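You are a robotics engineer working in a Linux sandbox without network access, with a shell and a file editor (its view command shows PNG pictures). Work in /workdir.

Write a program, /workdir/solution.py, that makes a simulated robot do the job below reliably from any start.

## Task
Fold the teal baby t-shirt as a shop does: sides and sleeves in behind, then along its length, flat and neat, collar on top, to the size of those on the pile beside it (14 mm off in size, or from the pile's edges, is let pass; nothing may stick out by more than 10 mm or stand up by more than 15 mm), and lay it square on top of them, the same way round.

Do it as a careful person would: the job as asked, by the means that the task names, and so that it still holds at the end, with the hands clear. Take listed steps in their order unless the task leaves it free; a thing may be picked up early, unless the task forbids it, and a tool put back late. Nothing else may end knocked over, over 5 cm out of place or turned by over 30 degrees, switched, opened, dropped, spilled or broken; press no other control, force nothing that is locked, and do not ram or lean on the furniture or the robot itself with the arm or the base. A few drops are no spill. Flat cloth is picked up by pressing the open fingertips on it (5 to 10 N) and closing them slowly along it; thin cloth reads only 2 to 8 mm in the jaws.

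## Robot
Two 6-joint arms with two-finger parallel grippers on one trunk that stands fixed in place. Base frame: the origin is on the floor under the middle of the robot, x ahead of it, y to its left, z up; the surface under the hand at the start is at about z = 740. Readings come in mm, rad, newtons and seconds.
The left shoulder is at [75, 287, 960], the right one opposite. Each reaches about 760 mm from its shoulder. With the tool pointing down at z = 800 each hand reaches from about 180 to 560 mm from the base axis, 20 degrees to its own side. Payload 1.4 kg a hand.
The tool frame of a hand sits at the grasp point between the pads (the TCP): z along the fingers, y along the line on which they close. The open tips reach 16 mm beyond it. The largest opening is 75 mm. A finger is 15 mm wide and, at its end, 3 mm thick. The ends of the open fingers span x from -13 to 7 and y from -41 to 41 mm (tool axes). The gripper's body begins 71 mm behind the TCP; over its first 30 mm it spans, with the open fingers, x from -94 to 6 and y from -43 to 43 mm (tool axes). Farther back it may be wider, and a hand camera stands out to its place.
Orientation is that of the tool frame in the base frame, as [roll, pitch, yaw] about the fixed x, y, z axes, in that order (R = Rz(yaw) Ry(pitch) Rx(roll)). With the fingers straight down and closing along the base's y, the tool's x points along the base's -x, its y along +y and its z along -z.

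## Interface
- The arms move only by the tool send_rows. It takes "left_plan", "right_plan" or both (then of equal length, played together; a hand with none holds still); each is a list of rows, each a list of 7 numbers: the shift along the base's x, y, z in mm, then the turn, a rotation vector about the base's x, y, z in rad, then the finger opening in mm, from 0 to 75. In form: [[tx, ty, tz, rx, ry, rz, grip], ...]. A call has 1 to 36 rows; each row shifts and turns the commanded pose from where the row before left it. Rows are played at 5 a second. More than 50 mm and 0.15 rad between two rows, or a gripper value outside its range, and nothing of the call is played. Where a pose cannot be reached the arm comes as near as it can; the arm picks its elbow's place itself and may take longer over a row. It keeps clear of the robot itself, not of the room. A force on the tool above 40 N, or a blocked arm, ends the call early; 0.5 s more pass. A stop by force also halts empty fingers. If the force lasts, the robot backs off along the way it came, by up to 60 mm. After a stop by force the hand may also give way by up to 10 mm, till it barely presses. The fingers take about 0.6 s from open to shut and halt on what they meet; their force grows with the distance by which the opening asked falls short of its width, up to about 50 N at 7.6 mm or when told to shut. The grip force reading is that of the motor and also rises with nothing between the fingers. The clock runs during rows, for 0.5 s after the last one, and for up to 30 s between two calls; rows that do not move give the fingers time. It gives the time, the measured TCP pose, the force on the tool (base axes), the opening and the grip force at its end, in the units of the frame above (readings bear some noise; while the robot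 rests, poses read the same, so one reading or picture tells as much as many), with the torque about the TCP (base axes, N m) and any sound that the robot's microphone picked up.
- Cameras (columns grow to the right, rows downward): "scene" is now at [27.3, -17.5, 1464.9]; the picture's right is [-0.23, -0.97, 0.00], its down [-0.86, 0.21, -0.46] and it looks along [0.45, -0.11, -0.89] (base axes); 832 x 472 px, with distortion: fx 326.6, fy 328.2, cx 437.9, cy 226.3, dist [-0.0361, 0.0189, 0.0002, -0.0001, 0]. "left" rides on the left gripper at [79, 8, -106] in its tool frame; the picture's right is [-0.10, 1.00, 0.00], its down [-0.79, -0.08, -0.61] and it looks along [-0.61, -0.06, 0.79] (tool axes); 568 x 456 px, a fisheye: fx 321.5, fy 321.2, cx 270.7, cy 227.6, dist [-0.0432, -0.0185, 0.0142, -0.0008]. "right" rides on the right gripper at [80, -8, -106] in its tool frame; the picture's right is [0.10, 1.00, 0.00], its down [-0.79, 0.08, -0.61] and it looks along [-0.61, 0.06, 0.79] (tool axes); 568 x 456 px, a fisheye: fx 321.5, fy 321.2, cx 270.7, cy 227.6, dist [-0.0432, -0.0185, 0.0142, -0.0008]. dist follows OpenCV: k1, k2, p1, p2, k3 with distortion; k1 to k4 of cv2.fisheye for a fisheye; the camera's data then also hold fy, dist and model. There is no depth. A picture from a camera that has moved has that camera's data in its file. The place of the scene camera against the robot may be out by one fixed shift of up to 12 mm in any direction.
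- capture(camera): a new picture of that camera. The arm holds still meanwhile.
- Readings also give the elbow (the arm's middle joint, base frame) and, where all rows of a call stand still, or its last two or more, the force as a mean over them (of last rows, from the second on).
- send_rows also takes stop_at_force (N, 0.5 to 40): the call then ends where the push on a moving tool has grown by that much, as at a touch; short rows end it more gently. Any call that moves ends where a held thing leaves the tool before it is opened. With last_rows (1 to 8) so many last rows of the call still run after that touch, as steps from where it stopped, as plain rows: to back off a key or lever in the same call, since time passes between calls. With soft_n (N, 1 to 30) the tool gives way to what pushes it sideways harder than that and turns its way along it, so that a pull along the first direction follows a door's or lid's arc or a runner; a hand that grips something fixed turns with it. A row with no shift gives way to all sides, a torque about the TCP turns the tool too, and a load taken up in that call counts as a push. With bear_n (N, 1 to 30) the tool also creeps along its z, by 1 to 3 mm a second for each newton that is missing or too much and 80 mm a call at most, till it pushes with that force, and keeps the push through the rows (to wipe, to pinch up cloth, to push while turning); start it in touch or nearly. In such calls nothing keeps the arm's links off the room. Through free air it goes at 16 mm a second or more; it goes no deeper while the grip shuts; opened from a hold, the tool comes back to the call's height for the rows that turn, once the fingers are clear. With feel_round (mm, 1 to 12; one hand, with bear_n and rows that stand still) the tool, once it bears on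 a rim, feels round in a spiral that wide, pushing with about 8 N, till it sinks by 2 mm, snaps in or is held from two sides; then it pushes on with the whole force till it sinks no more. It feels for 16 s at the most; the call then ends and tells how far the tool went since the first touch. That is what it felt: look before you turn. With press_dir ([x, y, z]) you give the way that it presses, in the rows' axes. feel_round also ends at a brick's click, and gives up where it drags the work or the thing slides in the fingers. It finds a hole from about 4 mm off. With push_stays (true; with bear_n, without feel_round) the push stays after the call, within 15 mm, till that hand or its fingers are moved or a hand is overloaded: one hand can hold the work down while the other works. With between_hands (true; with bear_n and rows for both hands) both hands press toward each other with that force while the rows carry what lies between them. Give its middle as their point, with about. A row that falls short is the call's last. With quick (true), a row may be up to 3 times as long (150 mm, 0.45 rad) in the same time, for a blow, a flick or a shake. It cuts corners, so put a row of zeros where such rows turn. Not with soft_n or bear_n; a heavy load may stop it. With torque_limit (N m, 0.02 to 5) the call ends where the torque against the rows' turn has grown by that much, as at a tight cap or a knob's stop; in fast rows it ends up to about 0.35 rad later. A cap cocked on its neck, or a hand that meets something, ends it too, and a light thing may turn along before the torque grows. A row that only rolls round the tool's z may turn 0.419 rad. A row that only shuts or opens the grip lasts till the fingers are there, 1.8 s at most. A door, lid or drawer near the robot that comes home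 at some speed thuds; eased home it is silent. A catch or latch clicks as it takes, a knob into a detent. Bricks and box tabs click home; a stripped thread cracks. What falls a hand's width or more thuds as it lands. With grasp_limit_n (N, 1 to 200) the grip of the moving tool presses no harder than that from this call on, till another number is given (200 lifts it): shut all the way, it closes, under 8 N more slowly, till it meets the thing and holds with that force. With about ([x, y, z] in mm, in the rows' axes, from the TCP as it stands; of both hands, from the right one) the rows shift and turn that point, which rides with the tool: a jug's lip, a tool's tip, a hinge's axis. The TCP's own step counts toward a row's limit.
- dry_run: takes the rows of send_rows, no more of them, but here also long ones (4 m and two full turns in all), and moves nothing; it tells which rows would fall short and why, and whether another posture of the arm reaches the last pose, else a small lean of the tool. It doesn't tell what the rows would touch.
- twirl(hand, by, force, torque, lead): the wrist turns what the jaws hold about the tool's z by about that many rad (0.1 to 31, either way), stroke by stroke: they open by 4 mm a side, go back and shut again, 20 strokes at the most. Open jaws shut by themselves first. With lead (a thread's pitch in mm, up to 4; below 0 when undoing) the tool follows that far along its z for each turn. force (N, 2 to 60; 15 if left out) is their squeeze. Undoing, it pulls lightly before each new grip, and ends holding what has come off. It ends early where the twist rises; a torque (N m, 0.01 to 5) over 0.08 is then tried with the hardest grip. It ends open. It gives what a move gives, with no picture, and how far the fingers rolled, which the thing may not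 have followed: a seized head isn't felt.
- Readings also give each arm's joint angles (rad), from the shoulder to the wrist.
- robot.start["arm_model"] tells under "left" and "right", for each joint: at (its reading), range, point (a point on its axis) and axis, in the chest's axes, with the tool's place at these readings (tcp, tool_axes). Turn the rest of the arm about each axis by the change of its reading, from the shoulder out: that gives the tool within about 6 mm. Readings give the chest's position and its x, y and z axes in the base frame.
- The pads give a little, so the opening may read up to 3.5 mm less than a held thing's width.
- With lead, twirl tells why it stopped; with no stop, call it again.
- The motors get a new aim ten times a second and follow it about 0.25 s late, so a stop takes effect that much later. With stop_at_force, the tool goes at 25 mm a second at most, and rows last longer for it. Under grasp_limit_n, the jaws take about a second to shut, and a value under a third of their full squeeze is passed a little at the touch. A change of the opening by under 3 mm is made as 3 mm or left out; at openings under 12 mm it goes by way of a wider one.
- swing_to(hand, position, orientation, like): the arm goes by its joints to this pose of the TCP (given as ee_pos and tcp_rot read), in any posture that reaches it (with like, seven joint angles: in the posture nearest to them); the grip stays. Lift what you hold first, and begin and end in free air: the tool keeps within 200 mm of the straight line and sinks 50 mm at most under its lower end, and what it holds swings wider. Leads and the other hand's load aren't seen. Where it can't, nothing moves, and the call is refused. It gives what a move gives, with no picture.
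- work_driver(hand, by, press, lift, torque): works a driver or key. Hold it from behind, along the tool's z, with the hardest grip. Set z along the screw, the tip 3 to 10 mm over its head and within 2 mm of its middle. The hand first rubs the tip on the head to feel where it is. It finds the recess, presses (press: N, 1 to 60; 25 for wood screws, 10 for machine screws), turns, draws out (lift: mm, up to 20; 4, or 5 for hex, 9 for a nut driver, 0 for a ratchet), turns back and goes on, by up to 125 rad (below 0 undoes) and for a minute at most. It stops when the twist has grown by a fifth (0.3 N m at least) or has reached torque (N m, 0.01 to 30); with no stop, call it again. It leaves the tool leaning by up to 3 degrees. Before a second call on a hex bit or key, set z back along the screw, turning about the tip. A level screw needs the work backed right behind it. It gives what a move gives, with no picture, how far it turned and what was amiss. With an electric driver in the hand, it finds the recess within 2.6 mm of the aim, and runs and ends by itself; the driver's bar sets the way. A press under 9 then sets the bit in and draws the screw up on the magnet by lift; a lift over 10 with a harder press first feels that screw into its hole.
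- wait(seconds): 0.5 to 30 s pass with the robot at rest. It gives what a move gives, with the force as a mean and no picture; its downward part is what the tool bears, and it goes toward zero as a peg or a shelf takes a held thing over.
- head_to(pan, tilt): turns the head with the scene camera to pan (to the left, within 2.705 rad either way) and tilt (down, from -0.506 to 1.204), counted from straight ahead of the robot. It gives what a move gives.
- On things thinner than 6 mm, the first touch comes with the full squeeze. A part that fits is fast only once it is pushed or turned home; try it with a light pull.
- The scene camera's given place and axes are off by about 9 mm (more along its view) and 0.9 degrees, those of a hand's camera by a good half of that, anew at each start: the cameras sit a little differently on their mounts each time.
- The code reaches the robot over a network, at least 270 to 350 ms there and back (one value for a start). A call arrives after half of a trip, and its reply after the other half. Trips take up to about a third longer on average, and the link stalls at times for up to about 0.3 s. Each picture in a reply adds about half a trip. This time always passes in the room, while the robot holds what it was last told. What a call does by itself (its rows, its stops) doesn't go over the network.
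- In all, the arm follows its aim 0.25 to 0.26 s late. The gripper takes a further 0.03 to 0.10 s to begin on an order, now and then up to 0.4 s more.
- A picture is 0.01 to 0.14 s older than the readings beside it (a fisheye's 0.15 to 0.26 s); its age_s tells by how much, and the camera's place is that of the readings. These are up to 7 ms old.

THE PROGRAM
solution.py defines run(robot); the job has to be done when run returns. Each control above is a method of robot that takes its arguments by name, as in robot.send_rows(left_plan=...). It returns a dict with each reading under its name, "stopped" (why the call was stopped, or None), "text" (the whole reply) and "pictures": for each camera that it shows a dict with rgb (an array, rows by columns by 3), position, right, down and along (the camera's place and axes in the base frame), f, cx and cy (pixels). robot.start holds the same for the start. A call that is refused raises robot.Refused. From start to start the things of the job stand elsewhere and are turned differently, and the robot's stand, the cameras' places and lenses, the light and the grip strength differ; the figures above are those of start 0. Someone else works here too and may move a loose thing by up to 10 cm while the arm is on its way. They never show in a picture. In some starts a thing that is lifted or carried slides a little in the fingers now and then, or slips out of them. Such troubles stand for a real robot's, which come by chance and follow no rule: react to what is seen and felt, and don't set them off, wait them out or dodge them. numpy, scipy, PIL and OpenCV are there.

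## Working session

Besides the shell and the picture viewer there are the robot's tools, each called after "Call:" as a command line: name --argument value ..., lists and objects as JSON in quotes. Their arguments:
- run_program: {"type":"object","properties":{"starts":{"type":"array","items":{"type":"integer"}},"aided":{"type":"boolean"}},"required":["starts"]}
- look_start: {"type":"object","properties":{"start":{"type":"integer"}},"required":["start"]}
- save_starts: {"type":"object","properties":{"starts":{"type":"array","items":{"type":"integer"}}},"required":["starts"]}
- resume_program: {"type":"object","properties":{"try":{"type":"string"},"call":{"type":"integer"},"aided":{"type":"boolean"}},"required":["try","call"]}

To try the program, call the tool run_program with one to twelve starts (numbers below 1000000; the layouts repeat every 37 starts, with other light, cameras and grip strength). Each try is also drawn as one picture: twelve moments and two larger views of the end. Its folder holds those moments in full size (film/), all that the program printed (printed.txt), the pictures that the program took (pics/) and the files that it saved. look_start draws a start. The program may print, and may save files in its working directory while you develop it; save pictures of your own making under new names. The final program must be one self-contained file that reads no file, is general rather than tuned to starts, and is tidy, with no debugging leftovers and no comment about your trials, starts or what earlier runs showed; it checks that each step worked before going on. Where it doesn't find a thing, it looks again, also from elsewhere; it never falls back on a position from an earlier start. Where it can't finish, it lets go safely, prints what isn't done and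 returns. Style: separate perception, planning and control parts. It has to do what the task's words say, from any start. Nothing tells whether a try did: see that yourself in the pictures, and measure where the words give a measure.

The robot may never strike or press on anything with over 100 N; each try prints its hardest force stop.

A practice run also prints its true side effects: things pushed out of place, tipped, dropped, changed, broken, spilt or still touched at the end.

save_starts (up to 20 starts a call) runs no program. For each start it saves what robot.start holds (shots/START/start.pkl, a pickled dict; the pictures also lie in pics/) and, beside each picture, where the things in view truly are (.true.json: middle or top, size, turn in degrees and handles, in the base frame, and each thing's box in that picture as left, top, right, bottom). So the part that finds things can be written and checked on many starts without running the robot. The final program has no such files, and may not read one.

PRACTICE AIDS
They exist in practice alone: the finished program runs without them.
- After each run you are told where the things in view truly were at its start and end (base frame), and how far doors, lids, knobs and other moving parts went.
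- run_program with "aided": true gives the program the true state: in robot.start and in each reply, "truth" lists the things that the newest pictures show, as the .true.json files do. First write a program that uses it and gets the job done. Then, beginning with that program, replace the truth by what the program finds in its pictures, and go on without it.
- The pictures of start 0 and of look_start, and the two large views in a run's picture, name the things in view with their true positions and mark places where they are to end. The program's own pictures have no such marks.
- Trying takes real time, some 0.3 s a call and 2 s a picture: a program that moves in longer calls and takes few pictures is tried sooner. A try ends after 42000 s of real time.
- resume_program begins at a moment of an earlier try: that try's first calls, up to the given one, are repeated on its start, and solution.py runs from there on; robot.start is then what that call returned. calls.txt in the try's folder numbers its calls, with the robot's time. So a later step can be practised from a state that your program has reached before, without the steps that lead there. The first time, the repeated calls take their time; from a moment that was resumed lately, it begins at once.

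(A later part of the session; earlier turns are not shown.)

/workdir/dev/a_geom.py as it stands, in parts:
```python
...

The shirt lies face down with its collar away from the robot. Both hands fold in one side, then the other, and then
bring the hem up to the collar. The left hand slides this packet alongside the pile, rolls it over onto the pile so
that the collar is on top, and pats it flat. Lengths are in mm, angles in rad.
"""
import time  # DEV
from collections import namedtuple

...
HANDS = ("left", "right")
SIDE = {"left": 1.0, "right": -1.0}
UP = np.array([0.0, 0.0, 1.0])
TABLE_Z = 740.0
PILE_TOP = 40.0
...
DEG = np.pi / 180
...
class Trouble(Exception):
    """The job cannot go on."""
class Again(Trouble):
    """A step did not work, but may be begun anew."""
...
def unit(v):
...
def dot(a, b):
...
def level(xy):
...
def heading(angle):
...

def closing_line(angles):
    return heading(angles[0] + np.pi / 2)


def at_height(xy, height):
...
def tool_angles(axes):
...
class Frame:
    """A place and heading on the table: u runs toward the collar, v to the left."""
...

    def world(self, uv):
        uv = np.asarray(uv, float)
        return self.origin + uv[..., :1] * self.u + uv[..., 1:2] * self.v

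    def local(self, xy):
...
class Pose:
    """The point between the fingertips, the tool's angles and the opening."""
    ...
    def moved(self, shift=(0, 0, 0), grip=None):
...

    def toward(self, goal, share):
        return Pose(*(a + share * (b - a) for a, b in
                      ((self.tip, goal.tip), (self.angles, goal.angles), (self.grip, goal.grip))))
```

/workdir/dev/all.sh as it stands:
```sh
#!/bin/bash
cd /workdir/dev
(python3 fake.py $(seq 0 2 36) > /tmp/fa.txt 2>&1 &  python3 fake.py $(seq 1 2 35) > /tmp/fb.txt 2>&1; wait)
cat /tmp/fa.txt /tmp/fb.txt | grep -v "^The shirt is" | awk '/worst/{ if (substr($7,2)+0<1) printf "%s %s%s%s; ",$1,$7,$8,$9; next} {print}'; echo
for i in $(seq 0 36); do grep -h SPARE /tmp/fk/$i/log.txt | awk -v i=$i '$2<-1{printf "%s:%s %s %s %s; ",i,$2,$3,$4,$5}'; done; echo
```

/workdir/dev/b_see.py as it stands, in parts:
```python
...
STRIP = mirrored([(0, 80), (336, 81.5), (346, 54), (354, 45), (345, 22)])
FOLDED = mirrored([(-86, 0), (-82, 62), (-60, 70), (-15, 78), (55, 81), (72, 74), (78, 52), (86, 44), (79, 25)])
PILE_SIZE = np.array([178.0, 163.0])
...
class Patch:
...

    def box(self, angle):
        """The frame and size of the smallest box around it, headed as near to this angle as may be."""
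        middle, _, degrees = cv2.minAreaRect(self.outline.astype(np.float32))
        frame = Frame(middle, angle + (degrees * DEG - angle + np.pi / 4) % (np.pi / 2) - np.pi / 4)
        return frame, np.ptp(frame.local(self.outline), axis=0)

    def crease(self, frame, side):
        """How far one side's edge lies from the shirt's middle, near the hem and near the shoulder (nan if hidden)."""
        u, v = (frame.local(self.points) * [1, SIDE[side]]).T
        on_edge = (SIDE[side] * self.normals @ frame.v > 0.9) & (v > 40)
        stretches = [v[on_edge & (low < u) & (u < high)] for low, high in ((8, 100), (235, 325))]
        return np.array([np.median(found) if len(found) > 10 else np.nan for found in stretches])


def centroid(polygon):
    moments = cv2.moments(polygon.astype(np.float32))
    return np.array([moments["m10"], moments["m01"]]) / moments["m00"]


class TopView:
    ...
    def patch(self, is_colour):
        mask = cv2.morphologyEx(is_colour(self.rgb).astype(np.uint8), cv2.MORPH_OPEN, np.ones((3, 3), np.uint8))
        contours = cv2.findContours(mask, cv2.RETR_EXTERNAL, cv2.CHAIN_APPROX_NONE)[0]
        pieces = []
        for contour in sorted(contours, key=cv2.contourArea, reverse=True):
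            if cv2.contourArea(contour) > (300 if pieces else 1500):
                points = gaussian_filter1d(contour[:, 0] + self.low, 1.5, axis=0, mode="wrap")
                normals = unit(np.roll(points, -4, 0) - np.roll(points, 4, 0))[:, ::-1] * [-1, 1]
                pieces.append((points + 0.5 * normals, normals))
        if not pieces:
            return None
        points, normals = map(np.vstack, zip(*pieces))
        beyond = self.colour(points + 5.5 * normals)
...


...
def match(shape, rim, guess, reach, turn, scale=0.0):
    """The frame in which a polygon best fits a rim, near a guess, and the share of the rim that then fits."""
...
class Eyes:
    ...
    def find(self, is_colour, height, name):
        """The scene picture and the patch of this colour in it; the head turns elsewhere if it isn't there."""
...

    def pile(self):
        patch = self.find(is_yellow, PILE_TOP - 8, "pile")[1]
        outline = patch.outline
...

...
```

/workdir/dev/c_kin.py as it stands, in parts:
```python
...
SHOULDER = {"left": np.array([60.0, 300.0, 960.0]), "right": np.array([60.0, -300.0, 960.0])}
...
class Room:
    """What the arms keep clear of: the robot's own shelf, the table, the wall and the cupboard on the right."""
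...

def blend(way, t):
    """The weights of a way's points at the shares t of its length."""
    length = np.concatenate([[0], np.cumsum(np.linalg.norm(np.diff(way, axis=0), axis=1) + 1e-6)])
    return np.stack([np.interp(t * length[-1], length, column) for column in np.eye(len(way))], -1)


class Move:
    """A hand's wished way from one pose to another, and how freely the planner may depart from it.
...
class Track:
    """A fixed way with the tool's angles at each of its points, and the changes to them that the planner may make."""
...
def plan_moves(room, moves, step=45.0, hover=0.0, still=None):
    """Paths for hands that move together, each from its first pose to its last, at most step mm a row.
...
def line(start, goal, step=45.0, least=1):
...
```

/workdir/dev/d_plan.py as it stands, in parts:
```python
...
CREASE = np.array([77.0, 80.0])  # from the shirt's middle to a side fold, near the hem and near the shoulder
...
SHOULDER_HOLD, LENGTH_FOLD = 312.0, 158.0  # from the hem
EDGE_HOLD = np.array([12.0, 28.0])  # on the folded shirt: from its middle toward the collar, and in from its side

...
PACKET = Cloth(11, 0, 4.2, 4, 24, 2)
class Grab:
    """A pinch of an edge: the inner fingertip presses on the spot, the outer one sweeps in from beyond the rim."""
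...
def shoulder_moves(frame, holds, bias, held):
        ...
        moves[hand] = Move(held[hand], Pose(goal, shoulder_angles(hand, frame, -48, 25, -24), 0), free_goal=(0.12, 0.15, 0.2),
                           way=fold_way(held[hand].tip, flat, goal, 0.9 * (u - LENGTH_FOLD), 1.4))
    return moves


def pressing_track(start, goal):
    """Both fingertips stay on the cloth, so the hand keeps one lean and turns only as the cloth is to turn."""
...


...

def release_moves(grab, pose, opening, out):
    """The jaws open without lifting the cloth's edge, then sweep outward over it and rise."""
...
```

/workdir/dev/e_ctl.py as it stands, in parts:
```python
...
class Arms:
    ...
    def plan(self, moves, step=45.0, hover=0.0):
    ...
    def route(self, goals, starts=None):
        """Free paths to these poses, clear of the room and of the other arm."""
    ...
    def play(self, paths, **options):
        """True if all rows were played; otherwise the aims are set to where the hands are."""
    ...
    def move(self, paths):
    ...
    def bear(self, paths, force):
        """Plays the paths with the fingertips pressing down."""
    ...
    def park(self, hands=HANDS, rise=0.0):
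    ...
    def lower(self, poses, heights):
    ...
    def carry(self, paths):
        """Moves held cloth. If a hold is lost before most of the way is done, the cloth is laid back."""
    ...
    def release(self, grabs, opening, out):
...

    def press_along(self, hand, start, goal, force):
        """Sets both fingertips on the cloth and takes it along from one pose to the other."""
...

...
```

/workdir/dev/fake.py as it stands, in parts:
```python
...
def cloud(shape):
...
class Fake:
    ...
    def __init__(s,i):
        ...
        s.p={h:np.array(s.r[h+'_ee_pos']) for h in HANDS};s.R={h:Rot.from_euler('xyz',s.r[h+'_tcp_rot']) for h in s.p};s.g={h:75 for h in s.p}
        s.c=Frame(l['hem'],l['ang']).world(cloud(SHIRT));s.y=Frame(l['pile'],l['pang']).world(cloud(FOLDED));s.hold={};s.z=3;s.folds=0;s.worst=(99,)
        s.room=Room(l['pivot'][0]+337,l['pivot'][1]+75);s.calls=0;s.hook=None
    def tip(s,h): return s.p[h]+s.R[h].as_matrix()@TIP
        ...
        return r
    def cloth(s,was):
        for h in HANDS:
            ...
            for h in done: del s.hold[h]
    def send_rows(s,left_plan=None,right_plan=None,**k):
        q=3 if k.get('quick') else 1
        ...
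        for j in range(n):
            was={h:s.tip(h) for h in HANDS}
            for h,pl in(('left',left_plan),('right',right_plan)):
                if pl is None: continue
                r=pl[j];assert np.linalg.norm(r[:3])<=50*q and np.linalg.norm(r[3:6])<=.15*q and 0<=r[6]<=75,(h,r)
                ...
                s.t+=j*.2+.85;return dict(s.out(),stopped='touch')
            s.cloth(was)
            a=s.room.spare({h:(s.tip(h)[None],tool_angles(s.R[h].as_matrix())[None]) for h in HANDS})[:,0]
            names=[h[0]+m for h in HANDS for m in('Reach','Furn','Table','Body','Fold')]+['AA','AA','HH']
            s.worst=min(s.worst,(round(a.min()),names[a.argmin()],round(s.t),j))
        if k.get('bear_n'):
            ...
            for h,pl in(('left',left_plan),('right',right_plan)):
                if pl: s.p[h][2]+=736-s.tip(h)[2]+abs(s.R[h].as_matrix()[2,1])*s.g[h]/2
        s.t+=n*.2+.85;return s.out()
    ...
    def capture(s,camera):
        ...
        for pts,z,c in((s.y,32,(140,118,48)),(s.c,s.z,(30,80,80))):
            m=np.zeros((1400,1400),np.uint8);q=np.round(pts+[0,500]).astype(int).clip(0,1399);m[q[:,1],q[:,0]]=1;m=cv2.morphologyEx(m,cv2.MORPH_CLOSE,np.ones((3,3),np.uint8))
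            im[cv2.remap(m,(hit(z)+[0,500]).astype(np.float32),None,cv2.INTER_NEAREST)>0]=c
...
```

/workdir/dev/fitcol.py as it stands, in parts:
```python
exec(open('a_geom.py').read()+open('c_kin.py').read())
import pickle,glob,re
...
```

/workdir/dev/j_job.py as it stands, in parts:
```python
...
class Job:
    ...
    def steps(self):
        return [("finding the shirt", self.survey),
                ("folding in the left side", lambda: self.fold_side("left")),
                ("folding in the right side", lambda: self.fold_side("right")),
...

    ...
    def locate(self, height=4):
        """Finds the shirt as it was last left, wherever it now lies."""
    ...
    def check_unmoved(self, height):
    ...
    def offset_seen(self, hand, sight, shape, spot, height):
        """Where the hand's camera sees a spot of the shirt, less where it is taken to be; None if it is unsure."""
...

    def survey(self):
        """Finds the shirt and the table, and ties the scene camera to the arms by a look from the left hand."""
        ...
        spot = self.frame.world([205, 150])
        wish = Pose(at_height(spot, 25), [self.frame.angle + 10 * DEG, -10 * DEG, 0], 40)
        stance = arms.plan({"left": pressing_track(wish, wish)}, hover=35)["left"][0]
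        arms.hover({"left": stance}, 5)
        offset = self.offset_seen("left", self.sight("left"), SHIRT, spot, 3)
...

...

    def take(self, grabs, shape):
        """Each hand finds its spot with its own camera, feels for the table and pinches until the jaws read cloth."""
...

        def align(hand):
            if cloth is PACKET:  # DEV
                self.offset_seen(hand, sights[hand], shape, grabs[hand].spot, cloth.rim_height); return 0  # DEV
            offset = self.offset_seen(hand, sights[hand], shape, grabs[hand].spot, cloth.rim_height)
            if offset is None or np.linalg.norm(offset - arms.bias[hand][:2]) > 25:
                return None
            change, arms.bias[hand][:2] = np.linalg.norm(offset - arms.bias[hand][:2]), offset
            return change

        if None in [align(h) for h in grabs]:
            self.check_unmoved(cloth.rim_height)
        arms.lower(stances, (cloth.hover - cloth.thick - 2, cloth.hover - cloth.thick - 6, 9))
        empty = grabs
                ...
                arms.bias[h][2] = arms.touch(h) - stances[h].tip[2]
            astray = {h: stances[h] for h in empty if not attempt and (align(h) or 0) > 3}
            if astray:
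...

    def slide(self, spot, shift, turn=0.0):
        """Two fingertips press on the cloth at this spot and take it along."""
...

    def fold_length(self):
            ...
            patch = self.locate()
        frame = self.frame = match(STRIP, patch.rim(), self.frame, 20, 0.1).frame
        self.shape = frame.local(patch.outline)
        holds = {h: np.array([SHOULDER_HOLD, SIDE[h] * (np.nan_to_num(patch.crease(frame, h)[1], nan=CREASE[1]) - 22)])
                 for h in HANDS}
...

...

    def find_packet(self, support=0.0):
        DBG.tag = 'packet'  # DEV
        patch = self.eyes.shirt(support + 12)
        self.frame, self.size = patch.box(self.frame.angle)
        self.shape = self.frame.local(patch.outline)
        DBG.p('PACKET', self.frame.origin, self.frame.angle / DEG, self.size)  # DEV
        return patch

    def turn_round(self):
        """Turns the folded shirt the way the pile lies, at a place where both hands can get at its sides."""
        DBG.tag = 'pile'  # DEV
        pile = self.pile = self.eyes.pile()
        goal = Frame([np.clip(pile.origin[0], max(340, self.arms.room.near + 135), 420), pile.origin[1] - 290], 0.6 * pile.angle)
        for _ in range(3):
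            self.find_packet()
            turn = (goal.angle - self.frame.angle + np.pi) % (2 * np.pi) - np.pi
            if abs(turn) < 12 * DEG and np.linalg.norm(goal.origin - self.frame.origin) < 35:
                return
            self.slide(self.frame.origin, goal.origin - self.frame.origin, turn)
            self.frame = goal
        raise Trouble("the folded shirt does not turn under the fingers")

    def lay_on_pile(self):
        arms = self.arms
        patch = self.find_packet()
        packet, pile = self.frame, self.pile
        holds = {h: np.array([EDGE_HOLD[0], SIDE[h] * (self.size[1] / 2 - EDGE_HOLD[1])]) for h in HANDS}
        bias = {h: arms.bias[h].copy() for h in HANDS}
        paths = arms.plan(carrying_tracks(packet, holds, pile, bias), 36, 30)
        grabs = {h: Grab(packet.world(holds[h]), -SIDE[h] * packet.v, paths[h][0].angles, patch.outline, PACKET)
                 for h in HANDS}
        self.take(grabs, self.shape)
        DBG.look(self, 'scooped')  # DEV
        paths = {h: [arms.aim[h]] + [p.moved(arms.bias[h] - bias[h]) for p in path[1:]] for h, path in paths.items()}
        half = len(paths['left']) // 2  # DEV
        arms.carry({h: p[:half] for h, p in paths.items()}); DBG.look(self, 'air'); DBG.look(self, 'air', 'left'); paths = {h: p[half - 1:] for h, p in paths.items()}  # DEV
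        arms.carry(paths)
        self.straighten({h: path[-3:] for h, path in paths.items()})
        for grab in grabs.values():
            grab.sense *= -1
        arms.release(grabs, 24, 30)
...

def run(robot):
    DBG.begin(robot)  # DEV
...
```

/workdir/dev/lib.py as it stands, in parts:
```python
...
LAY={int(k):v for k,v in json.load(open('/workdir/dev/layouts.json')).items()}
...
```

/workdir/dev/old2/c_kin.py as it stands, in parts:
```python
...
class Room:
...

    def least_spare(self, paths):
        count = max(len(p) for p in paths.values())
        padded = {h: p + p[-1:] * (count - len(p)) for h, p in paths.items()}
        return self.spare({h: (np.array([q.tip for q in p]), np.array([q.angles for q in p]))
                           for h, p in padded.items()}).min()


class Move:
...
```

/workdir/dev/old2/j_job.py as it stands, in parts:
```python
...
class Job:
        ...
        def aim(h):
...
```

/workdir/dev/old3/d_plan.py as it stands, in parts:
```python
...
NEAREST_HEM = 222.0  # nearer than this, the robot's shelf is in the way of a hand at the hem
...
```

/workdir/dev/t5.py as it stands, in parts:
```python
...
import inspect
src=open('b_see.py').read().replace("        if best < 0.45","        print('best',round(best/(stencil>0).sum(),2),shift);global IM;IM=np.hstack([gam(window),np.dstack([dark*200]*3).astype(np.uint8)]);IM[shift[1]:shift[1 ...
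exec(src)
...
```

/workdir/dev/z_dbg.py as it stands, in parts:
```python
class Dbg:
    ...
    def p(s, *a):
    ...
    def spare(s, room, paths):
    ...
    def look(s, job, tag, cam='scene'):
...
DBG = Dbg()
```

```bash
cd /workdir/dev; mkdir -p old3; cp a_geom.py b_see.py c_kin.py d_plan.py e_ctl.py j_job.py fake.py old3/
python3 - <<'E'
import re
def sub(f,a,b,n=1):
    s=open(f).read();assert s.count(a)>=1,(f,a);open(f,'w').write(s.replace(a,b) if n==0 else s.replace(a,b,n))
def cut(f,a,b,new):
    s=open(f).read();i=s.index(a);j=s.index(b,i) if b else len(s);open(f,'w').write(s[:i]+new+s[j:])

cut('a_geom.py','The shirt lies face down','"""\nimport time','''The shirt lies face down with its collar away from the robot. Both hands fold in one side, then the other, and then
bring the collar over to the hem, so that it is on top. Two fingertips turn this packet the way the pile lies; both
hands take it by its sides and lay it on the pile, and one pats it flat. Lengths are in mm, angles in rad.
''')
sub('a_geom.py','def closing_line','''def wrapped(angle):
    return (angle + np.pi) % (2 * np.pi) - np.pi


def closing_line''')

# perception
sub('b_see.py','def centroid(polygon):','''def outward(outline):
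    return unit(np.roll(outline, -4, 0) - np.roll(outline, 4, 0))[:, ::-1] * [-1, 1]


def centroid(polygon):''')
sub('b_see.py','''                normals = unit(np.roll(points, -4, 0) - np.roll(points, 4, 0))[:, ::-1] * [-1, 1]
''','''                normals = outward(points)
''')
cut('b_see.py','    def pile(self):','    def survey','''    def packet(self, support, angle):
        """The folded shirt's frame and outline. It is thick, most of all at its fold: where its rim faces the camera,
        that is seen near its foot, elsewhere near its top."""
        view, patch = self.find(is_teal, support + 8, "teal shirt")
        rays = (patch.outline - view.place[:2]) / (view.place[2] - TABLE_Z - support)
        rise = np.interp(patch.box(angle).local(patch.outline)[:, :1], (-80, 80), (18, 4))
        patch.outline = patch.outline - rays * rise * (dot(outward(patch.outline), rays) > 0)
        frame = patch.box(angle)
        return frame, frame.local(patch.outline)

    def pile_outline(self):
        return self.find(is_yellow, PILE_TOP - 8, "pile")[1].outline

    def pile(self):
        outline = self.pile_outline()
        return match(FOLDED, (outline, outward(outline)), Frame(centroid(outline), 0), 10, 0.8).frame

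''')
cut('b_see.py','    def box(self','    def crease','''    def box(self, angle):
        """The frame of the smallest box around it, headed as near to this angle as may be."""
        middle, _, degrees = cv2.minAreaRect(self.outline.astype(np.float32))
        return Frame(middle, angle + wrapped(4 * (degrees * DEG - angle)) / 4)

''')

# planning
cut('d_plan.py','def pressing_track','def release_moves','''def pressing_track(spot, yaw, shift=(0, 0), opening=72):
    """Both fingertips stay on the cloth, so the hand keeps its angles. The soft arm trails its aim, which goes on."""
    goal = spot + level(shift + TRAIL * unit(shift))
    return Track([spot, goal], [(yaw, 0, 0)] * 2, [(0.4, 0, 0), (0, 0.3, 0)], opening)


def turning_track(packet, goal, bias):
    """Two fingertips turn the folded shirt while they take it round in circles: sliding cloth turns without twisting."""
    turn = 1.065 * wrapped(goal.angle - packet.angle)
    laps = max(0.7 * abs(turn), 1.0)
    s = np.linspace(0, 1, 61)
    radius = 40 * np.minimum(4 * laps * np.minimum(s, 1 - s), 1)
    start, end = packet.world(TURN_HOLD), goal.world(TURN_HOLD)
    way = start + s[:, None] * (end - start) + (radius * heading(np.sign(turn) * 2 * np.pi * laps * s)).T
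    angles = (-0.6 + (s[:, None] - 0.5) * turn) * [1, 0, 0]
    return Track([at_height(xy, 4) + bias for xy in way], angles, [(0.4, 0, 0), (0, 0.3, 0)], 72)


def turning_place(pile, room):
    """Where the folded shirt is to lie for both hands to get at its sides."""
    return Frame([np.clip(pile.origin[0], max(340, room.near + 135), 420), pile.origin[1] - 290], 0.6 * pile.angle)


def carrying_tracks(packet, holds, goal, bias):
    """Both hands take the folded shirt by its sides and carry it onto the pile; it hangs as a shallow trough."""
    tracks = {}
    shares = np.array([0, 0, 0.15, 0.5, 0.85, 1, 1])
    heights = [2, 35, 85, 95, 90, PILE_TOP + 35, PILE_TOP + 8]
    closer = np.array([0, 2, 3, 3, 2, -1, -4])
    tilts = np.array([45, 50, 55, 55, 55, 58, 62]) * DEG
    for hand, uv in holds.items():
        k = SIDE[hand]
        frames = [Frame(packet.origin + share * (goal.origin - packet.origin),
                        packet.angle + share * (goal.angle - packet.angle)) for share in shares]
        way = [at_height(frame.world(uv - [0, k * c]), z) for frame, c, z in zip(frames, closer, heights)]
        angles = [(frame.angle, 0, -k * tilt) for frame, tilt in zip(frames, tilts)]
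        changes = np.array([[(22, 0, 0)] * 7, shares[:, None] * (9, 0, 0), shares[:, None] * (0, 0, 7), [(0, 0, 3)] * 7])
        tracks[hand] = Track(way + bias[hand], angles, changes * DEG, 0)
    return tracks


def plan_carry(room, packet, holds, pile, bias):
    """The paths onto the pile, and by how much they stop to the right of it because the right hand reaches no farther."""
    for short in range(0, 161, 16):
        goal = Frame(pile.world([0, -short]), pile.angle)
        if np.linalg.norm(goal.world(holds["right"]) - SHOULDER["right"][:2]) < 780:
            paths = plan_moves(room, carrying_tracks(packet, holds, goal, bias), 36, 30)
            if room.least_spare({"right": paths["right"][-3:]}) > 5:
                return paths, short
    raise Trouble("the pile is out of reach")


''')
sub('d_plan.py','''EDGE_HOLD =''','''TURN_HOLD = np.array([-22.0, 0.0])  # from the folded shirt's middle
TRAIL = 6.0
EDGE_HOLD =''')
sub('d_plan.py','''0.9 * (u - LENGTH_FOLD), 1.4))''','''0.95 * (u - LENGTH_FOLD), 1.1))''')
sub('c_kin.py','''

def blend(''','''
    def least_spare(self, paths):
        return self.spare({hand: (np.array([p.tip for p in path]), np.array([p.angles for p in path]))
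                           for hand, path in paths.items()}).min()


def blend(''')

# control
cut('e_ctl.py','    def press_along',None,'''    def press_along(self, tracks, force):
        """Sets the fingertips on the cloth, takes it along the tracks and rises from it."""
        paths = self.plan(tracks, 13, 40)
        way = self.route({h: path[0].moved(50 * UP) for h, path in paths.items()})
        self.move({h: way[h] + [path[0].moved(z * UP) for z in (30, 15, 5)] for h, path in paths.items()})
        self.bear({h: path[:1] * 5 + path[1:] + path[-1:] for h, path in paths.items()}, force)
        self.move({h: [self.aim[h].moved(z * UP) for z in (25, 50)] for h in paths})
''')

# job
f='j_job.py'
sub(f,'''                ("folding in the left side"''','''                ("making room for the hands", self.make_room),
                ("folding in the left side"''')
sub(f,'''        wish = Pose(at_height(spot, 25), [self.frame.angle + 10 * DEG, -10 * DEG, 0], 40)
        stance = arms.plan({"left": pressing_track(wish, wish)}, hover=35)["left"][0]
''','''        wish = Pose(at_height(spot, 25), [self.frame.angle + 10 * DEG, -10 * DEG, 0], 40)
        stance = arms.plan({"left": Move(wish, wish, (0.4, 0.3, 0), (0.4, 0.3, 0))}, hover=35)["left"][0]
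''')
cut(f,'        def align(hand):','        arms.lower(stances, (cloth.hover - cloth.thick - 2','''        def align(hand):
            offset = self.offset_seen(hand, sights[hand], shape, grabs[hand].spot, cloth.rim_height)
            if offset is None or np.linalg.norm(offset - arms.bias[hand][:2]) > 25:
                return None
            change, arms.bias[hand][:2] = np.linalg.norm(offset - arms.bias[hand][:2]), offset
            return change

        if shape is None or None in [align(h) for h in grabs]:
            self.check_unmoved(cloth.rim_height)
''')
sub(f,'if not attempt and (align(h) or 0) > 3}','if shape is not None and not attempt and (align(h) or 0) > 3}')
cut(f,'    def slide(self','        frame = self.frame = match(STRIP','''    def slide(self, spots, shift, support=0.0):
        """Fingertips press on the cloth at these spots and take it along."""
        arms = self.arms
        arms.press_along({h: pressing_track(at_height(self.frame.world(uv), support + 4) + arms.bias[h], self.frame.angle, shift)
                          for h, uv in spots.items()}, 4)
        arms.park(spots)
        DBG.p('SLID', shift)  # DEV

    def make_room(self):
        """A hem close to the robot leaves the hands no room: the shirt is drawn away by its shoulders."""
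        self.locate()
        too_near = NEAREST_HEM - self.frame.origin[0]
        if too_near > 15:
            self.slide({h: (290, SIDE[h] * 85) for h in HANDS}, too_near * self.frame.u)

    def fold_length(self):
        arms = self.arms
        patch = self.locate()
        x, y = self.frame.world([SHOULDER_HOLD, 0])
        too_far = x - 545 + 0.4 * abs(y)
        if too_far > 20:
            overhang = arms.room.near - self.frame.origin[0] + too_far
            self.slide({"left": (max(75, overhang + 40), 0)}, -np.array([too_far, np.clip(y, -too_far / 4, too_far / 4)]))
            patch = self.locate()
''')
sub('d_plan.py','TRAIL = 6.0','NEAREST_HEM = 228.0\nTRAIL = 6.0')
sub(f,'nan=CREASE[1]) - 22)','nan=CREASE[1]) - 26)')
cut(f,'    def find_packet','def run(robot)','''    def find_packet(self, support=0.0):
        DBG.tag = 'packet'  # DEV
        self.frame, self.shape = self.eyes.packet(support, self.frame.angle)
        self.size = np.ptp(self.shape, axis=0)
        DBG.p('PACKET', self.frame.origin, self.frame.angle / DEG, self.size)  # DEV

    def turn_round(self):
        """Turns the folded shirt the way the pile lies, at a place where both hands can get at its sides."""
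        arms, hand = self.arms, "left"
        DBG.tag = 'pile'  # DEV
        goal = turning_place(self.eyes.pile(), arms.room)
        for _ in range(3):
            self.find_packet()
            if abs(wrapped(goal.angle - self.frame.angle)) < 16 * DEG and np.linalg.norm(goal.origin - self.frame.origin) < 35:
                self.frame = Frame(self.frame.origin, wrapped(self.frame.angle))
                return
            arms.press_along({hand: turning_track(self.frame, goal, arms.bias[hand])}, 4)
            arms.park([hand])
            self.frame = goal
        raise Trouble("the folded shirt does not turn under the fingers")

    def lay_on_pile(self):
        arms = self.arms
        DBG.tag = 'pile'  # DEV
        self.pile = self.eyes.pile()
        DBG.p('PILE', self.pile.origin, self.pile.angle / DEG)  # DEV
        self.find_packet()
        packet, outline = self.frame, self.frame.world(self.shape)
        sides = self.shape[abs(self.shape[:, 0] - EDGE_HOLD[0]) < 20, 1]
        holds = {h: np.array([EDGE_HOLD[0], SIDE[h] * ((SIDE[h] * sides).max() - EDGE_HOLD[1])]) for h in HANDS}
        bias = {h: arms.bias[h].copy() for h in HANDS}
        paths, short = plan_carry(arms.room, packet, holds, self.pile, bias)
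        DBG.spare(arms.room, paths); DBG.p('SHORT', short)  # DEV
        grabs = {h: Grab(packet.world(holds[h]), -SIDE[h] * packet.v, paths[h][0].angles, outline, PACKET) for h in HANDS}
        self.take(grabs)
        for grab in grabs.values():
            grab.sense *= -1
        DBG.tag = 'scooped'  # DEV
        if (abs(self.pile.local(self.eyes.pile_outline())) - PILE_SIZE / 2).max() > 12:
            arms.release(grabs, 24, 30)
            raise Again("the pile has moved")
        paths = {h: [arms.aim[h]] + [p.moved(arms.bias[h] - bias[h]) for p in path[1:]] for h, path in paths.items()}
        arms.carry(paths)
        self.straighten({h: path[-3:] for h, path in paths.items()}, short)
        if short:
            arms.release({"right": grabs.pop("right")}, 24, 30)
            self.draw_on(short)
        arms.release(grabs, 24, 30)

    def error_on_pile(self):
        """Where the shirt lies in the pile's frame, and how it is turned against it."""
        DBG.tag = 'laid'  # DEV
        self.frame, self.shape = self.eyes.packet(PILE_TOP, self.pile.angle)
        self.size = np.ptp(self.shape, axis=0)
        DBG.p('LAID', self.pile.local(self.frame.origin), (self.frame.angle - self.pile.angle) / DEG, self.size)  # DEV
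        return self.pile.local(self.frame.origin), self.frame.angle - self.pile.angle

    def straighten(self, descents, short):
        """Looks at the shirt while it is still held, and if need be raises it and lays it down anew."""
        for _ in range(2):
            off, turned = self.error_on_pile()
            off = np.clip(off * [1, not short], -30, 30)
            if np.linalg.norm(off) < 4 and abs(turned) < 2.5 * DEG:
                return
            lifts = {h: path[-2::-1] for h, path in descents.items()}
            descents = {h: [p.corrected(self.frame.origin, -self.pile.turned(off), -turned) for p in path]
                        for h, path in descents.items()}
            if not self.arms.play({h: lifts[h] + path + path[-1:] for h, path in descents.items()}):
                return

    def draw_on(self, short):
        """The left hand alone draws the shirt the rest of the way onto the pile."""
        arms, hand = self.arms, "left"
        DBG.look(self, 'laid')  # DEV
        step = short - 10
        for _ in range(3):
            start = arms.aim[hand]
            goal = start.moved(level(step * self.pile.v))
            arms.move({hand: line(start.moved(6 * UP), goal.moved(6 * UP), 10) + [goal] * 2})
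            step = -self.error_on_pile()[0][1]
            if step < 3:
                return

    def finish(self):
        arms, hand = self.arms, "left"
        if np.linalg.norm(self.error_on_pile()[0]) > 50:
            raise Trouble("the shirt does not lie on the pile")
        DBG.p('RESULT')  # DEV
        for uv in ((35, 38), (35, -38), (-55, -38), (-55, 38)):
            spot = at_height(self.frame.world(uv), PILE_TOP + 10) + arms.bias[hand]
            arms.press_along({hand: pressing_track(spot, self.frame.angle, opening=45)}, 6)
        arms.park([hand])
        self.error_on_pile()
        seen = self.pile.local(self.frame.world(self.shape))
        off = max(abs(np.append(seen.max(0), -seen.min(0)) - np.tile(PILE_SIZE / 2, 2)).max(), abs(self.size - PILE_SIZE).max())
        DBG.p('FINAL', seen.min(0), seen.max(0), 'off', off)  # DEV
        DBG.end(self)  # DEV
        if off > 14:
            raise Trouble(f"it lies on the pile, but is {off:.0f} mm off the pile's size or edges")


''')
sub(f,'def take(self, grabs, shape):','def take(self, grabs, shape=None):')
sub(f,'''        if shape is None or None in [align(h) for h in grabs]:
            self.check_unmoved(cloth.rim_height)''','''        if shape is not None and None in [align(h) for h in grabs]:
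            self.check_unmoved(cloth.rim_height)''')
sub('a_geom.py','''    def world(self, uv):
        uv = np.asarray(uv, float)
        return self.origin + uv[..., :1] * self.u + uv[..., 1:2] * self.v
''','''    def turned(self, uv):
        uv = np.asarray(uv, float)
        return uv[..., :1] * self.u + uv[..., 1:2] * self.v

    def world(self, uv):
        return self.origin + self.turned(uv)
''')
sub('a_geom.py','''    def toward(self''','''    def corrected(self, centre, shift, turn):
        """The tip goes round the centre and is then shifted; the hand keeps its angles."""
        return Pose([*Frame(centre + shift, turn).world(self.tip[:2] - centre), self.tip[2]], self.angles, self.grip)

    def toward(self''')
sub('d_plan.py','''    goal = spot + level(shift + TRAIL * unit(shift))''','''    goal = spot + level(np.add(shift, TRAIL * unit(shift)))''')

# fake
cut('fake.py','    def cloth(s,was):','    def send_rows','''    def cloth(s,was,yaws,bear):
        tips={h:s.tip(h) for h in HANDS}
        for h,t in tips.items():
            if s.g[h]<1 and h not in s.hold and t[2]<800 and np.linalg.norm(s.c-t[:2],axis=1).min()<10: s.hold[h]=dict(at=t[:2].copy(),high=False)
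        for h,k in s.hold.items(): k['high']|=tips[h][2]>770
        pr=[h for h in bear if s.g[h]>71 and s.c.size and np.linalg.norm(s.c-tips[h][:2],axis=1).min()<5]
        if pr:
            h=pr[0];dy=wrapped(tool_angles(s.R[h].as_matrix())[0]-yaws[h]);s.c=Frame(was[h][:2]+.97*(tips[h]-was[h])[:2],dy/1.065).world(s.c-was[h][:2])
        if s.folds==3 and s.hold:
            if all(k['high'] for k in s.hold.values()) and max(s.g[h] for h in s.hold)<1 and len(s.hold)+len(s.let)==2 and not (s.let and s.g['right']<39):
                a=np.mean([was[h][:2] for h in s.hold],0);b=np.mean([tips[h][:2] for h in s.hold],0)
                an=lambda p:np.arctan2(*(p['left']-p['right'])[1::-1])
                s.c=Frame(b,wrapped(an(tips)-an(was)) if len(s.hold)==2 else 0).world(s.c-a);s.z=54
        elif len(s.hold)==2:
            b=np.mean([tips[h] for h in HANDS],0);a=np.mean([k['at'] for k in s.hold.values()],0)
            if s.folds==2:
                u=s.hold['left'].setdefault('u',heading(s.l['ang']));H=b[2]-740;d=(b[:2]-a)@u+55*(H/124)**2
                if d>0 and 'top' not in s.hold['left']:
                    s.c+=d*u
                    for k in s.hold.values(): k['at']+=d*u
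                if H>120 and np.linalg.norm(tips['left']-was['left'])<.1: s.hold['left']['top']=1
            if max(s.g.values())<1 and all(k['high'] and tips[h][2]<772 for h,k in s.hold.items()):
                c=s.hold['left'].setdefault('c0',s.c);b=b[:2];g=3.5 if s.folds<2 else 20
                n=unit(b-a);d=(c-(a+b)/2)@n+g*(s.folds<2);s.c=c-2*np.minimum(d,0)[:,None]*n+(d<0)[:,None]*7*n*np.minimum(-d/15,1)[:,None]*(s.folds<2)
                if s.folds==2: s.c=np.where((d<0)[:,None],s.c-n*15*np.clip(1+d/100,0,1)[:,None],c-n*15*np.clip(1-d/100,0,1)[:,None]);s.z=14
        done=[h for h in s.hold if s.g[h]>8]
        if done:
            if s.folds<3: s.folds+=s.hold[done[0]]['high']
            else: s.let+=done
            for h in done: del s.hold[h]
''')
sub('fake.py',"s.hold={};","s.hold={};s.let=[];")
sub('fake.py',"            was={h:s.tip(h) for h in HANDS}\n","            was={h:s.tip(h) for h in HANDS};yaws={h:tool_angles(s.R[h].as_matrix())[0] for h in HANDS}\n")
sub('fake.py',"s.cloth(was)","s.cloth(was,yaws,[h for h,pl in(('left',left_plan),('right',right_plan)) if pl and k.get('bear_n')])")
cut('fake.py',"            for h,pl in(('left',left_plan),('right',right_plan)):\n                if pl and abs","            for h,pl in(('left',left_plan),('right',right_plan)):\n                if pl: s.p[h][2]","")
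sub('fake.py',"s.p[h][2]+=736-s.tip(h)[2]+","s.p[h][2]+=736+(s.z>50)*50-s.tip(h)[2]+")
sub('fake.py',"l['pivot'][0]+337","l['pivot'][0]+337")
E
./mk.sh a_geom.py b_see.py c_kin.py d_plan.py e_ctl.py z_dbg.py j_job.py; python3 fake.py 0 5 11; for i in 0 5 11; do grep -E "SLID|FOLDED|PACKET|SHORT|LAID|FINAL|AGAIN|GIVE|SPARE|Error|File" /tmp/fk/$i/log.txt | cut -c1-150; done
```

```text
built
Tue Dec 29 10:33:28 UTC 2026
Not done: patting the shirt flat and square (it lies on the pile, but is 31 mm off the pile's size or edges).
0 t 202 cpu 14 worst (-15, 'rTable', 152, 13) box [-102.  -83.] [102.  84.]
Not done: folding the shirt along its length, turning the shirt the right way round, laying the shirt on the pile, patting the shirt flat and square (the shirt has not come out at the size of the pile).
5 t 114 cpu 10 worst (-5, 'rTable', 91, 12) box [-398. -484.] [ -70. -258.]
Not done: patting the shirt flat and square (it lies on the pile, but is 27 mm off the pile's size or edges).
11 t 203 cpu 19 worst (-14, 'lTable', 151, 13) box [-101.  -87.] [102.  81.]
FOLDED left [74.5 80.9] max 82.7
FOLDED right [76.2 81.5] max 83.6
SLID [-50.9  12.7]
   SPARE 1 lReach 0/8 shut
PACKET [353.6 -22.4] -181.5 [193.9 167.9]
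PACKET [353.6 -22.4] -181.5 [193.9 167.9]
PACKET [433.2  -7.2] -4.0 [201.7 167.5]
PACKET [433.2  -7.2] -4.0 [201.7 167.5]
SHORT 0
LAID [-0.1  1.1] 1.0 [209.  166.7]
LAID [-0.1  1.1] 1.0 [209.  166.7]
LAID [-0.1  1.1] 1.0 [209.  166.7]
FINAL [-105.8  -80.9] [103.7  85.7] off 31.0
GIVE UP it lies on the pile, but is 31 mm off the pile's size or edges
FOLDED left [73.5 81.1] max 82.8
FOLDED right [78.  81.4] max 82.7
SLID [-151.1  -37.8]
PACKET [351.6  61.5] -182.4 [293.9 163.7]
GIVE UP the shirt has not come out at the size of the pile
SLID [48.6 -2.3]
FOLDED left [73.8 83.2] max 85.2
FOLDED right [75.9 80.4] max 81.9
   SPARE 1 rTable 0/12 shut
PACKET [353.8 -22. ] -182.3 [194.3 169.2]
PACKET [353.8 -22. ] -182.3 [194.3 169.2]
PACKET [332.9  78.3] -7.8 [204.4 168.3]
PACKET [332.9  78.3] -7.8 [204.4 168.3]
SHORT 0
LAID [-2.6  6. ] -1.4 [205.7 168. ]
LAID [ 1.2 -0.9] 0.1 [205.1 167.7]
LAID [ 1.2 -0.9] 0.1 [205.1 167.7]
LAID [ 1.2 -0.9] 0.1 [205.1 167.7]
FINAL [-101.5  -84.6] [103.6  83.1] off 27.1
GIVE UP it lies on the pile, but is 27 mm off the pile's size or edges
```

```bash
cd /workdir/dev; python3 - <<'E'
s=open('fake.py').read()
i=s.index("                if s.folds==2: s.c=np.where");j=s.index("\n",i)
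s=s[:i]+"                if s.folds==2: s.c=Frame(b,np.arctan2(*n[::-1])).world(cloud(np.array([(20,81),(20,-81),(-156,-81),(-156,81.)])));s.z=14"+s[j:]
s=s.replace("s.c=Frame(was[h][:2]+.97*(tips[h]-was[h])[:2],dy/1.065).world(s.c-was[h][:2])","s.c=Frame(was[h][:2]+.97*(tips[h]-was[h])[:2],dy/1.065).world(s.c-was[h][:2])")
s=s.replace("s.worst=min(s.worst,(round(a.min()),names[a.argmin()],round(s.t),j))","a[[2,7]]=99 if k else a[[2,7]]+14;s.worst=min(s.worst,(round(a.min()),names[a.argmin()],round(s.t),j))")
s=s.replace("cv2.morphologyEx(m,cv2.MORPH_CLOSE,np.ones((3,3),np.uint8))","cv2.morphologyEx(m,cv2.MORPH_CLOSE,np.ones((3,3),np.uint8))")
open('fake.py','w').write(s)
E
time ./all.sh; for i in $(seq 0 36); do echo -n "$i:"; grep -hE "SLID|SHORT [1-9]" /tmp/fk/$i/log.txt | tr -d '\n' | sed 's/SLID//g; s/  */ /g'; echo -n "; "; done
```

```text
0 (-5,'lReach',89,; 4 (-9,'rFurn',87,; 6 (-4,'rFurn',2,; 8 (-5,'lFurn',78,; 10 (-4,'lFurn',79,; 12 (-1,'lFurn',87,; 14 (-5,'rReach',90,; crashed
16 (-59,'lReach',166,; 18 (-4,'rFurn',2,; 20 (-4,'lReach',88,; 22 (-6,'lFurn',102,; crashed
24 (-84,'lReach',170,; 26 (-1,'lFurn',88,; 28 (-10,'rFurn',76,; 30 (-69,'lReach',174,; 32 (-8,'rFurn',86,; 34 (-5,'rFurn',91,; 36 (-4,'lFurn',87,; 1 (-4,'lFurn',89,; 3 (-7,'rFurn',76,; Not done: laying the shirt on the pile, patting the shirt flat and square (the pile is out of reach).
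7 (-24,'rFurn',88,; 9 (-14,'rFurn',87,; 11 (-1,'rFurn',89,; 13 (-5,'lFurn',88,; 15 (-6,'lReach',90,; 17 (-7,'lFurn',76,; 19 (-3,'rFurn',2,; 21 (-5,'rFurn',90,; 23 (-6,'lReach',173,; 25 (-5,'lReach',89,; 27 (-10,'lFurn',90,; 29 (-5,'lFurn',76,; 31 (-9,'rFurn',89,; 35 (-11,'rFurn',91,; 
3:-2 rFurn 0/8 shut; 7:-7 rFurn 0/10 locate; 7:-19 rFurn 14/15 locate; 7:-19 rFurn 0/16 shut; 9:-12 rFurn 0/16 shut; 16:-59 lReach 0/20 laid; 23:-6 lReach 0/6 laid; 24:-84 lReach 0/22 laid; 27:-7 lFurn 0/11 shut; 28:-6 rFurn 13/14 locate; 28:-8 rFurn 0/12 shut; 30:-69 lReach 0/21 laid; 35:-9 rFurn 0/13 shut; 
0: [-50.9 12.7]; 1: [35.4 0.5]; 2: [50.5 1.9]; 3:; 4: [15.1 1.8]; 5: [-151.1 -37.8]; 6: [-21.2 -5.3]SHORT 64; 7: [-42.8 -10.7]; 8:; 9: [49.8 4.3]; 10:; 11: [48.6 -2.3]; 12: [-69.2 -17.3]; 13: [-52.4 13.1]; 14: [-59.1 14.8]; 15: [-66.6 16.7]; 16: [-84.1 -21. ]SHORT 80; 17:; 18: [-28.8 -7.2]; 19: [-41.4 -10.3]; 20: [-90.1 -22.5]; 21: [-34.9 8.7]; 22: [31.2 2. ] [-23.3 5.8]; 23: [-128. -32.]SHORT 16; 24: [-105.4 -26.4]SHORT 128; 25: [-96.9 11.6]; 26: [-44.7 -11.2]; 27: [49. 4.7]; 28:; 29:; 30: [-114.1 -27.8]SHORT 112; 31: [16. 1.7]; 32: [22.7 1.3]; 33: [-79.2 19.8]; 34: [-57.7 14.4]; 35: [51.7 -1.3]; 36: [-55. -13.8]; 
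real	5m29.208s
user	9m23.220s
sys	0m41.976s
```

```bash
cd /workdir/dev; cat > t3.py <<'E'
from lib import *
exec(open('d_plan.py').read())
# best reach of the right hand, for yaw relative to the pile and tilt
for i in (6,23,16,30,24,5):
    l=LAY[i];P=Frame(l['pile'],l['pang']);room=Room(l['pivot'][0]+337,l['pivot'][1]+75);out=[]
    for u in (12,-15):
      for yaw,tilt,lean in ((-25,62,0),(-40,62,0),(-40,72,0),(-55,72,0),(-25,62,20),(-25,72,20),(-25,72,35)):
        sh=np.arange(0,220,2.);tips=np.array([at_height(P.world([u,-57-s]),48) for s in sh])
        sp=room.spare({'right':(tips,np.tile([P.angle+yaw*DEG,lean*DEG,tilt*DEG],(len(sh),1)))}).min(0)
        out.append(int(sh[np.argmax(sp>2)]) if (sp>2).any() else -1)
    print(i,round(P.angle/DEG),out[:7],out[7:])
    # left hand: feasible yaws at final place and 100 short
    for s in (0,60,120):
        ys=np.arange(-60,70,5.);print('    left',s,[(t,[int(y) for y in ys[room.spare({'left':(np.tile(at_height(P.world([12,57-s]),48),(len(ys),1)),np.array([[P.angle+y*DEG,0,-t*DEG] for y in ys]))}).min(0)>2]][::1]) for t in (45,62)].__repr__().replace(', ',' ')[:170])
E
python3 t3.py
```

```text
6 32 [-1, -1, -1, 60, -1, -1, 22] [-1, -1, 112, 0, 60, 30, 0]
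    left 0 [(45 [-25 -20 -15 -10 -5 0 5 10 15 20 25 30 35 40 45 50 55 60 65]) (62 [-10 -5 0 5 10 15 20 25 30 35 40 45 50 55 60 65])]
    left 60 [(45 [-30 -25 -20 -15 -10 -5 0 5 10 15 20 25 30 35 40 45 50 55 60 65]) (62 [-15 -10 -5 0 5 10 15 20 25 30 35 40 45 50 55 60 65])]
    left 120 [(45 [-35 -30 -25 -20 -15 -10 -5 0 5 10 15 20 25 30 35 40 45 50 55 60 65]) (62 [-20 -15 -10 -5 0 5 10 15 20 25 30 35 40 45 50 55 60 65])]
23 -10 [0, 0, 0, 0, 0, 0, 10] [0, 0, 0, 0, 0, 0, 4]
    left 0 [(45 [30 35 40 45 50 55 60 65]) (62 [40 45 50 55 60 65])]
    left 60 [(45 [15 20 25 30 35 40 45 50 55 60 65]) (62 [30 35 40 45 50 55 60 65])]
    left 120 [(45 [0 5 10 15 20 25 30 35 40 45 50 55 60 65]) (62 [15 20 25 30 35 40 45 50 55 60 65])]
16 -19 [64, 68, 58, 80, 78, 64, 94] [58, 64, 54, 78, 74, 62, 92]
    left 0 [(45 [65]) (62 [65])]
    left 60 [(45 [45 50 55 60 65]) (62 [50 55 60 65])]
    left 120 [(45 [30 35 40 45 50 55 60 65]) (62 [40 45 50 55 60 65])]
30 -5 [108, 82, 68, 66, 78, 64, 70] [84, 62, 48, 48, 60, 46, 54]
    left 0 [(45 [50 55 60 65]) (62 [50 55 60 65])]
    left 60 [(45 [40 45 50 55 60 65]) (62 [40 45 50 55 60 65])]
    left 120 [(45 [30 35 40 45 50 55 60 65]) (62 [30 35 40 45 50 55 60 65])]
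24 6 [138, 100, 84, 76, 92, 78, 76] [106, 76, 60, 54, 70, 56, 58]
    left 0 [(45 [30 35 40 45 50 55 60 65]) (62 [35 40 45 50 55 60 65])]
    left 60 [(45 [20 25 30 35 40 45 50 55 60 65]) (62 [25 30 35 40 45 50 55 60 65])]
    left 120 [(45 [5 10 15 20 25 30 35 40 45 50 55 60 65]) (62 [15 20 25 30 35 40 45 50 55 60 65])]
5 12 [-1, -1, 206, 156, 200, 180, 146] [-1, 176, 152, 116, 150, 134, 110]
    left 0 [(45 [35 40 45 50 55 60 65]) (62 [35 40 45 50 55 60 65])]
    left 60 [(45 [25 30 35 40 45 50 55 60 65]) (62 [25 30 35 40 45 50 55 60 65])]
    left 120 [(45 [15 20 25 30 35 40 45 50 55 60 65]) (62 [20 25 30 35 40 45 50 55 60 65])]
```

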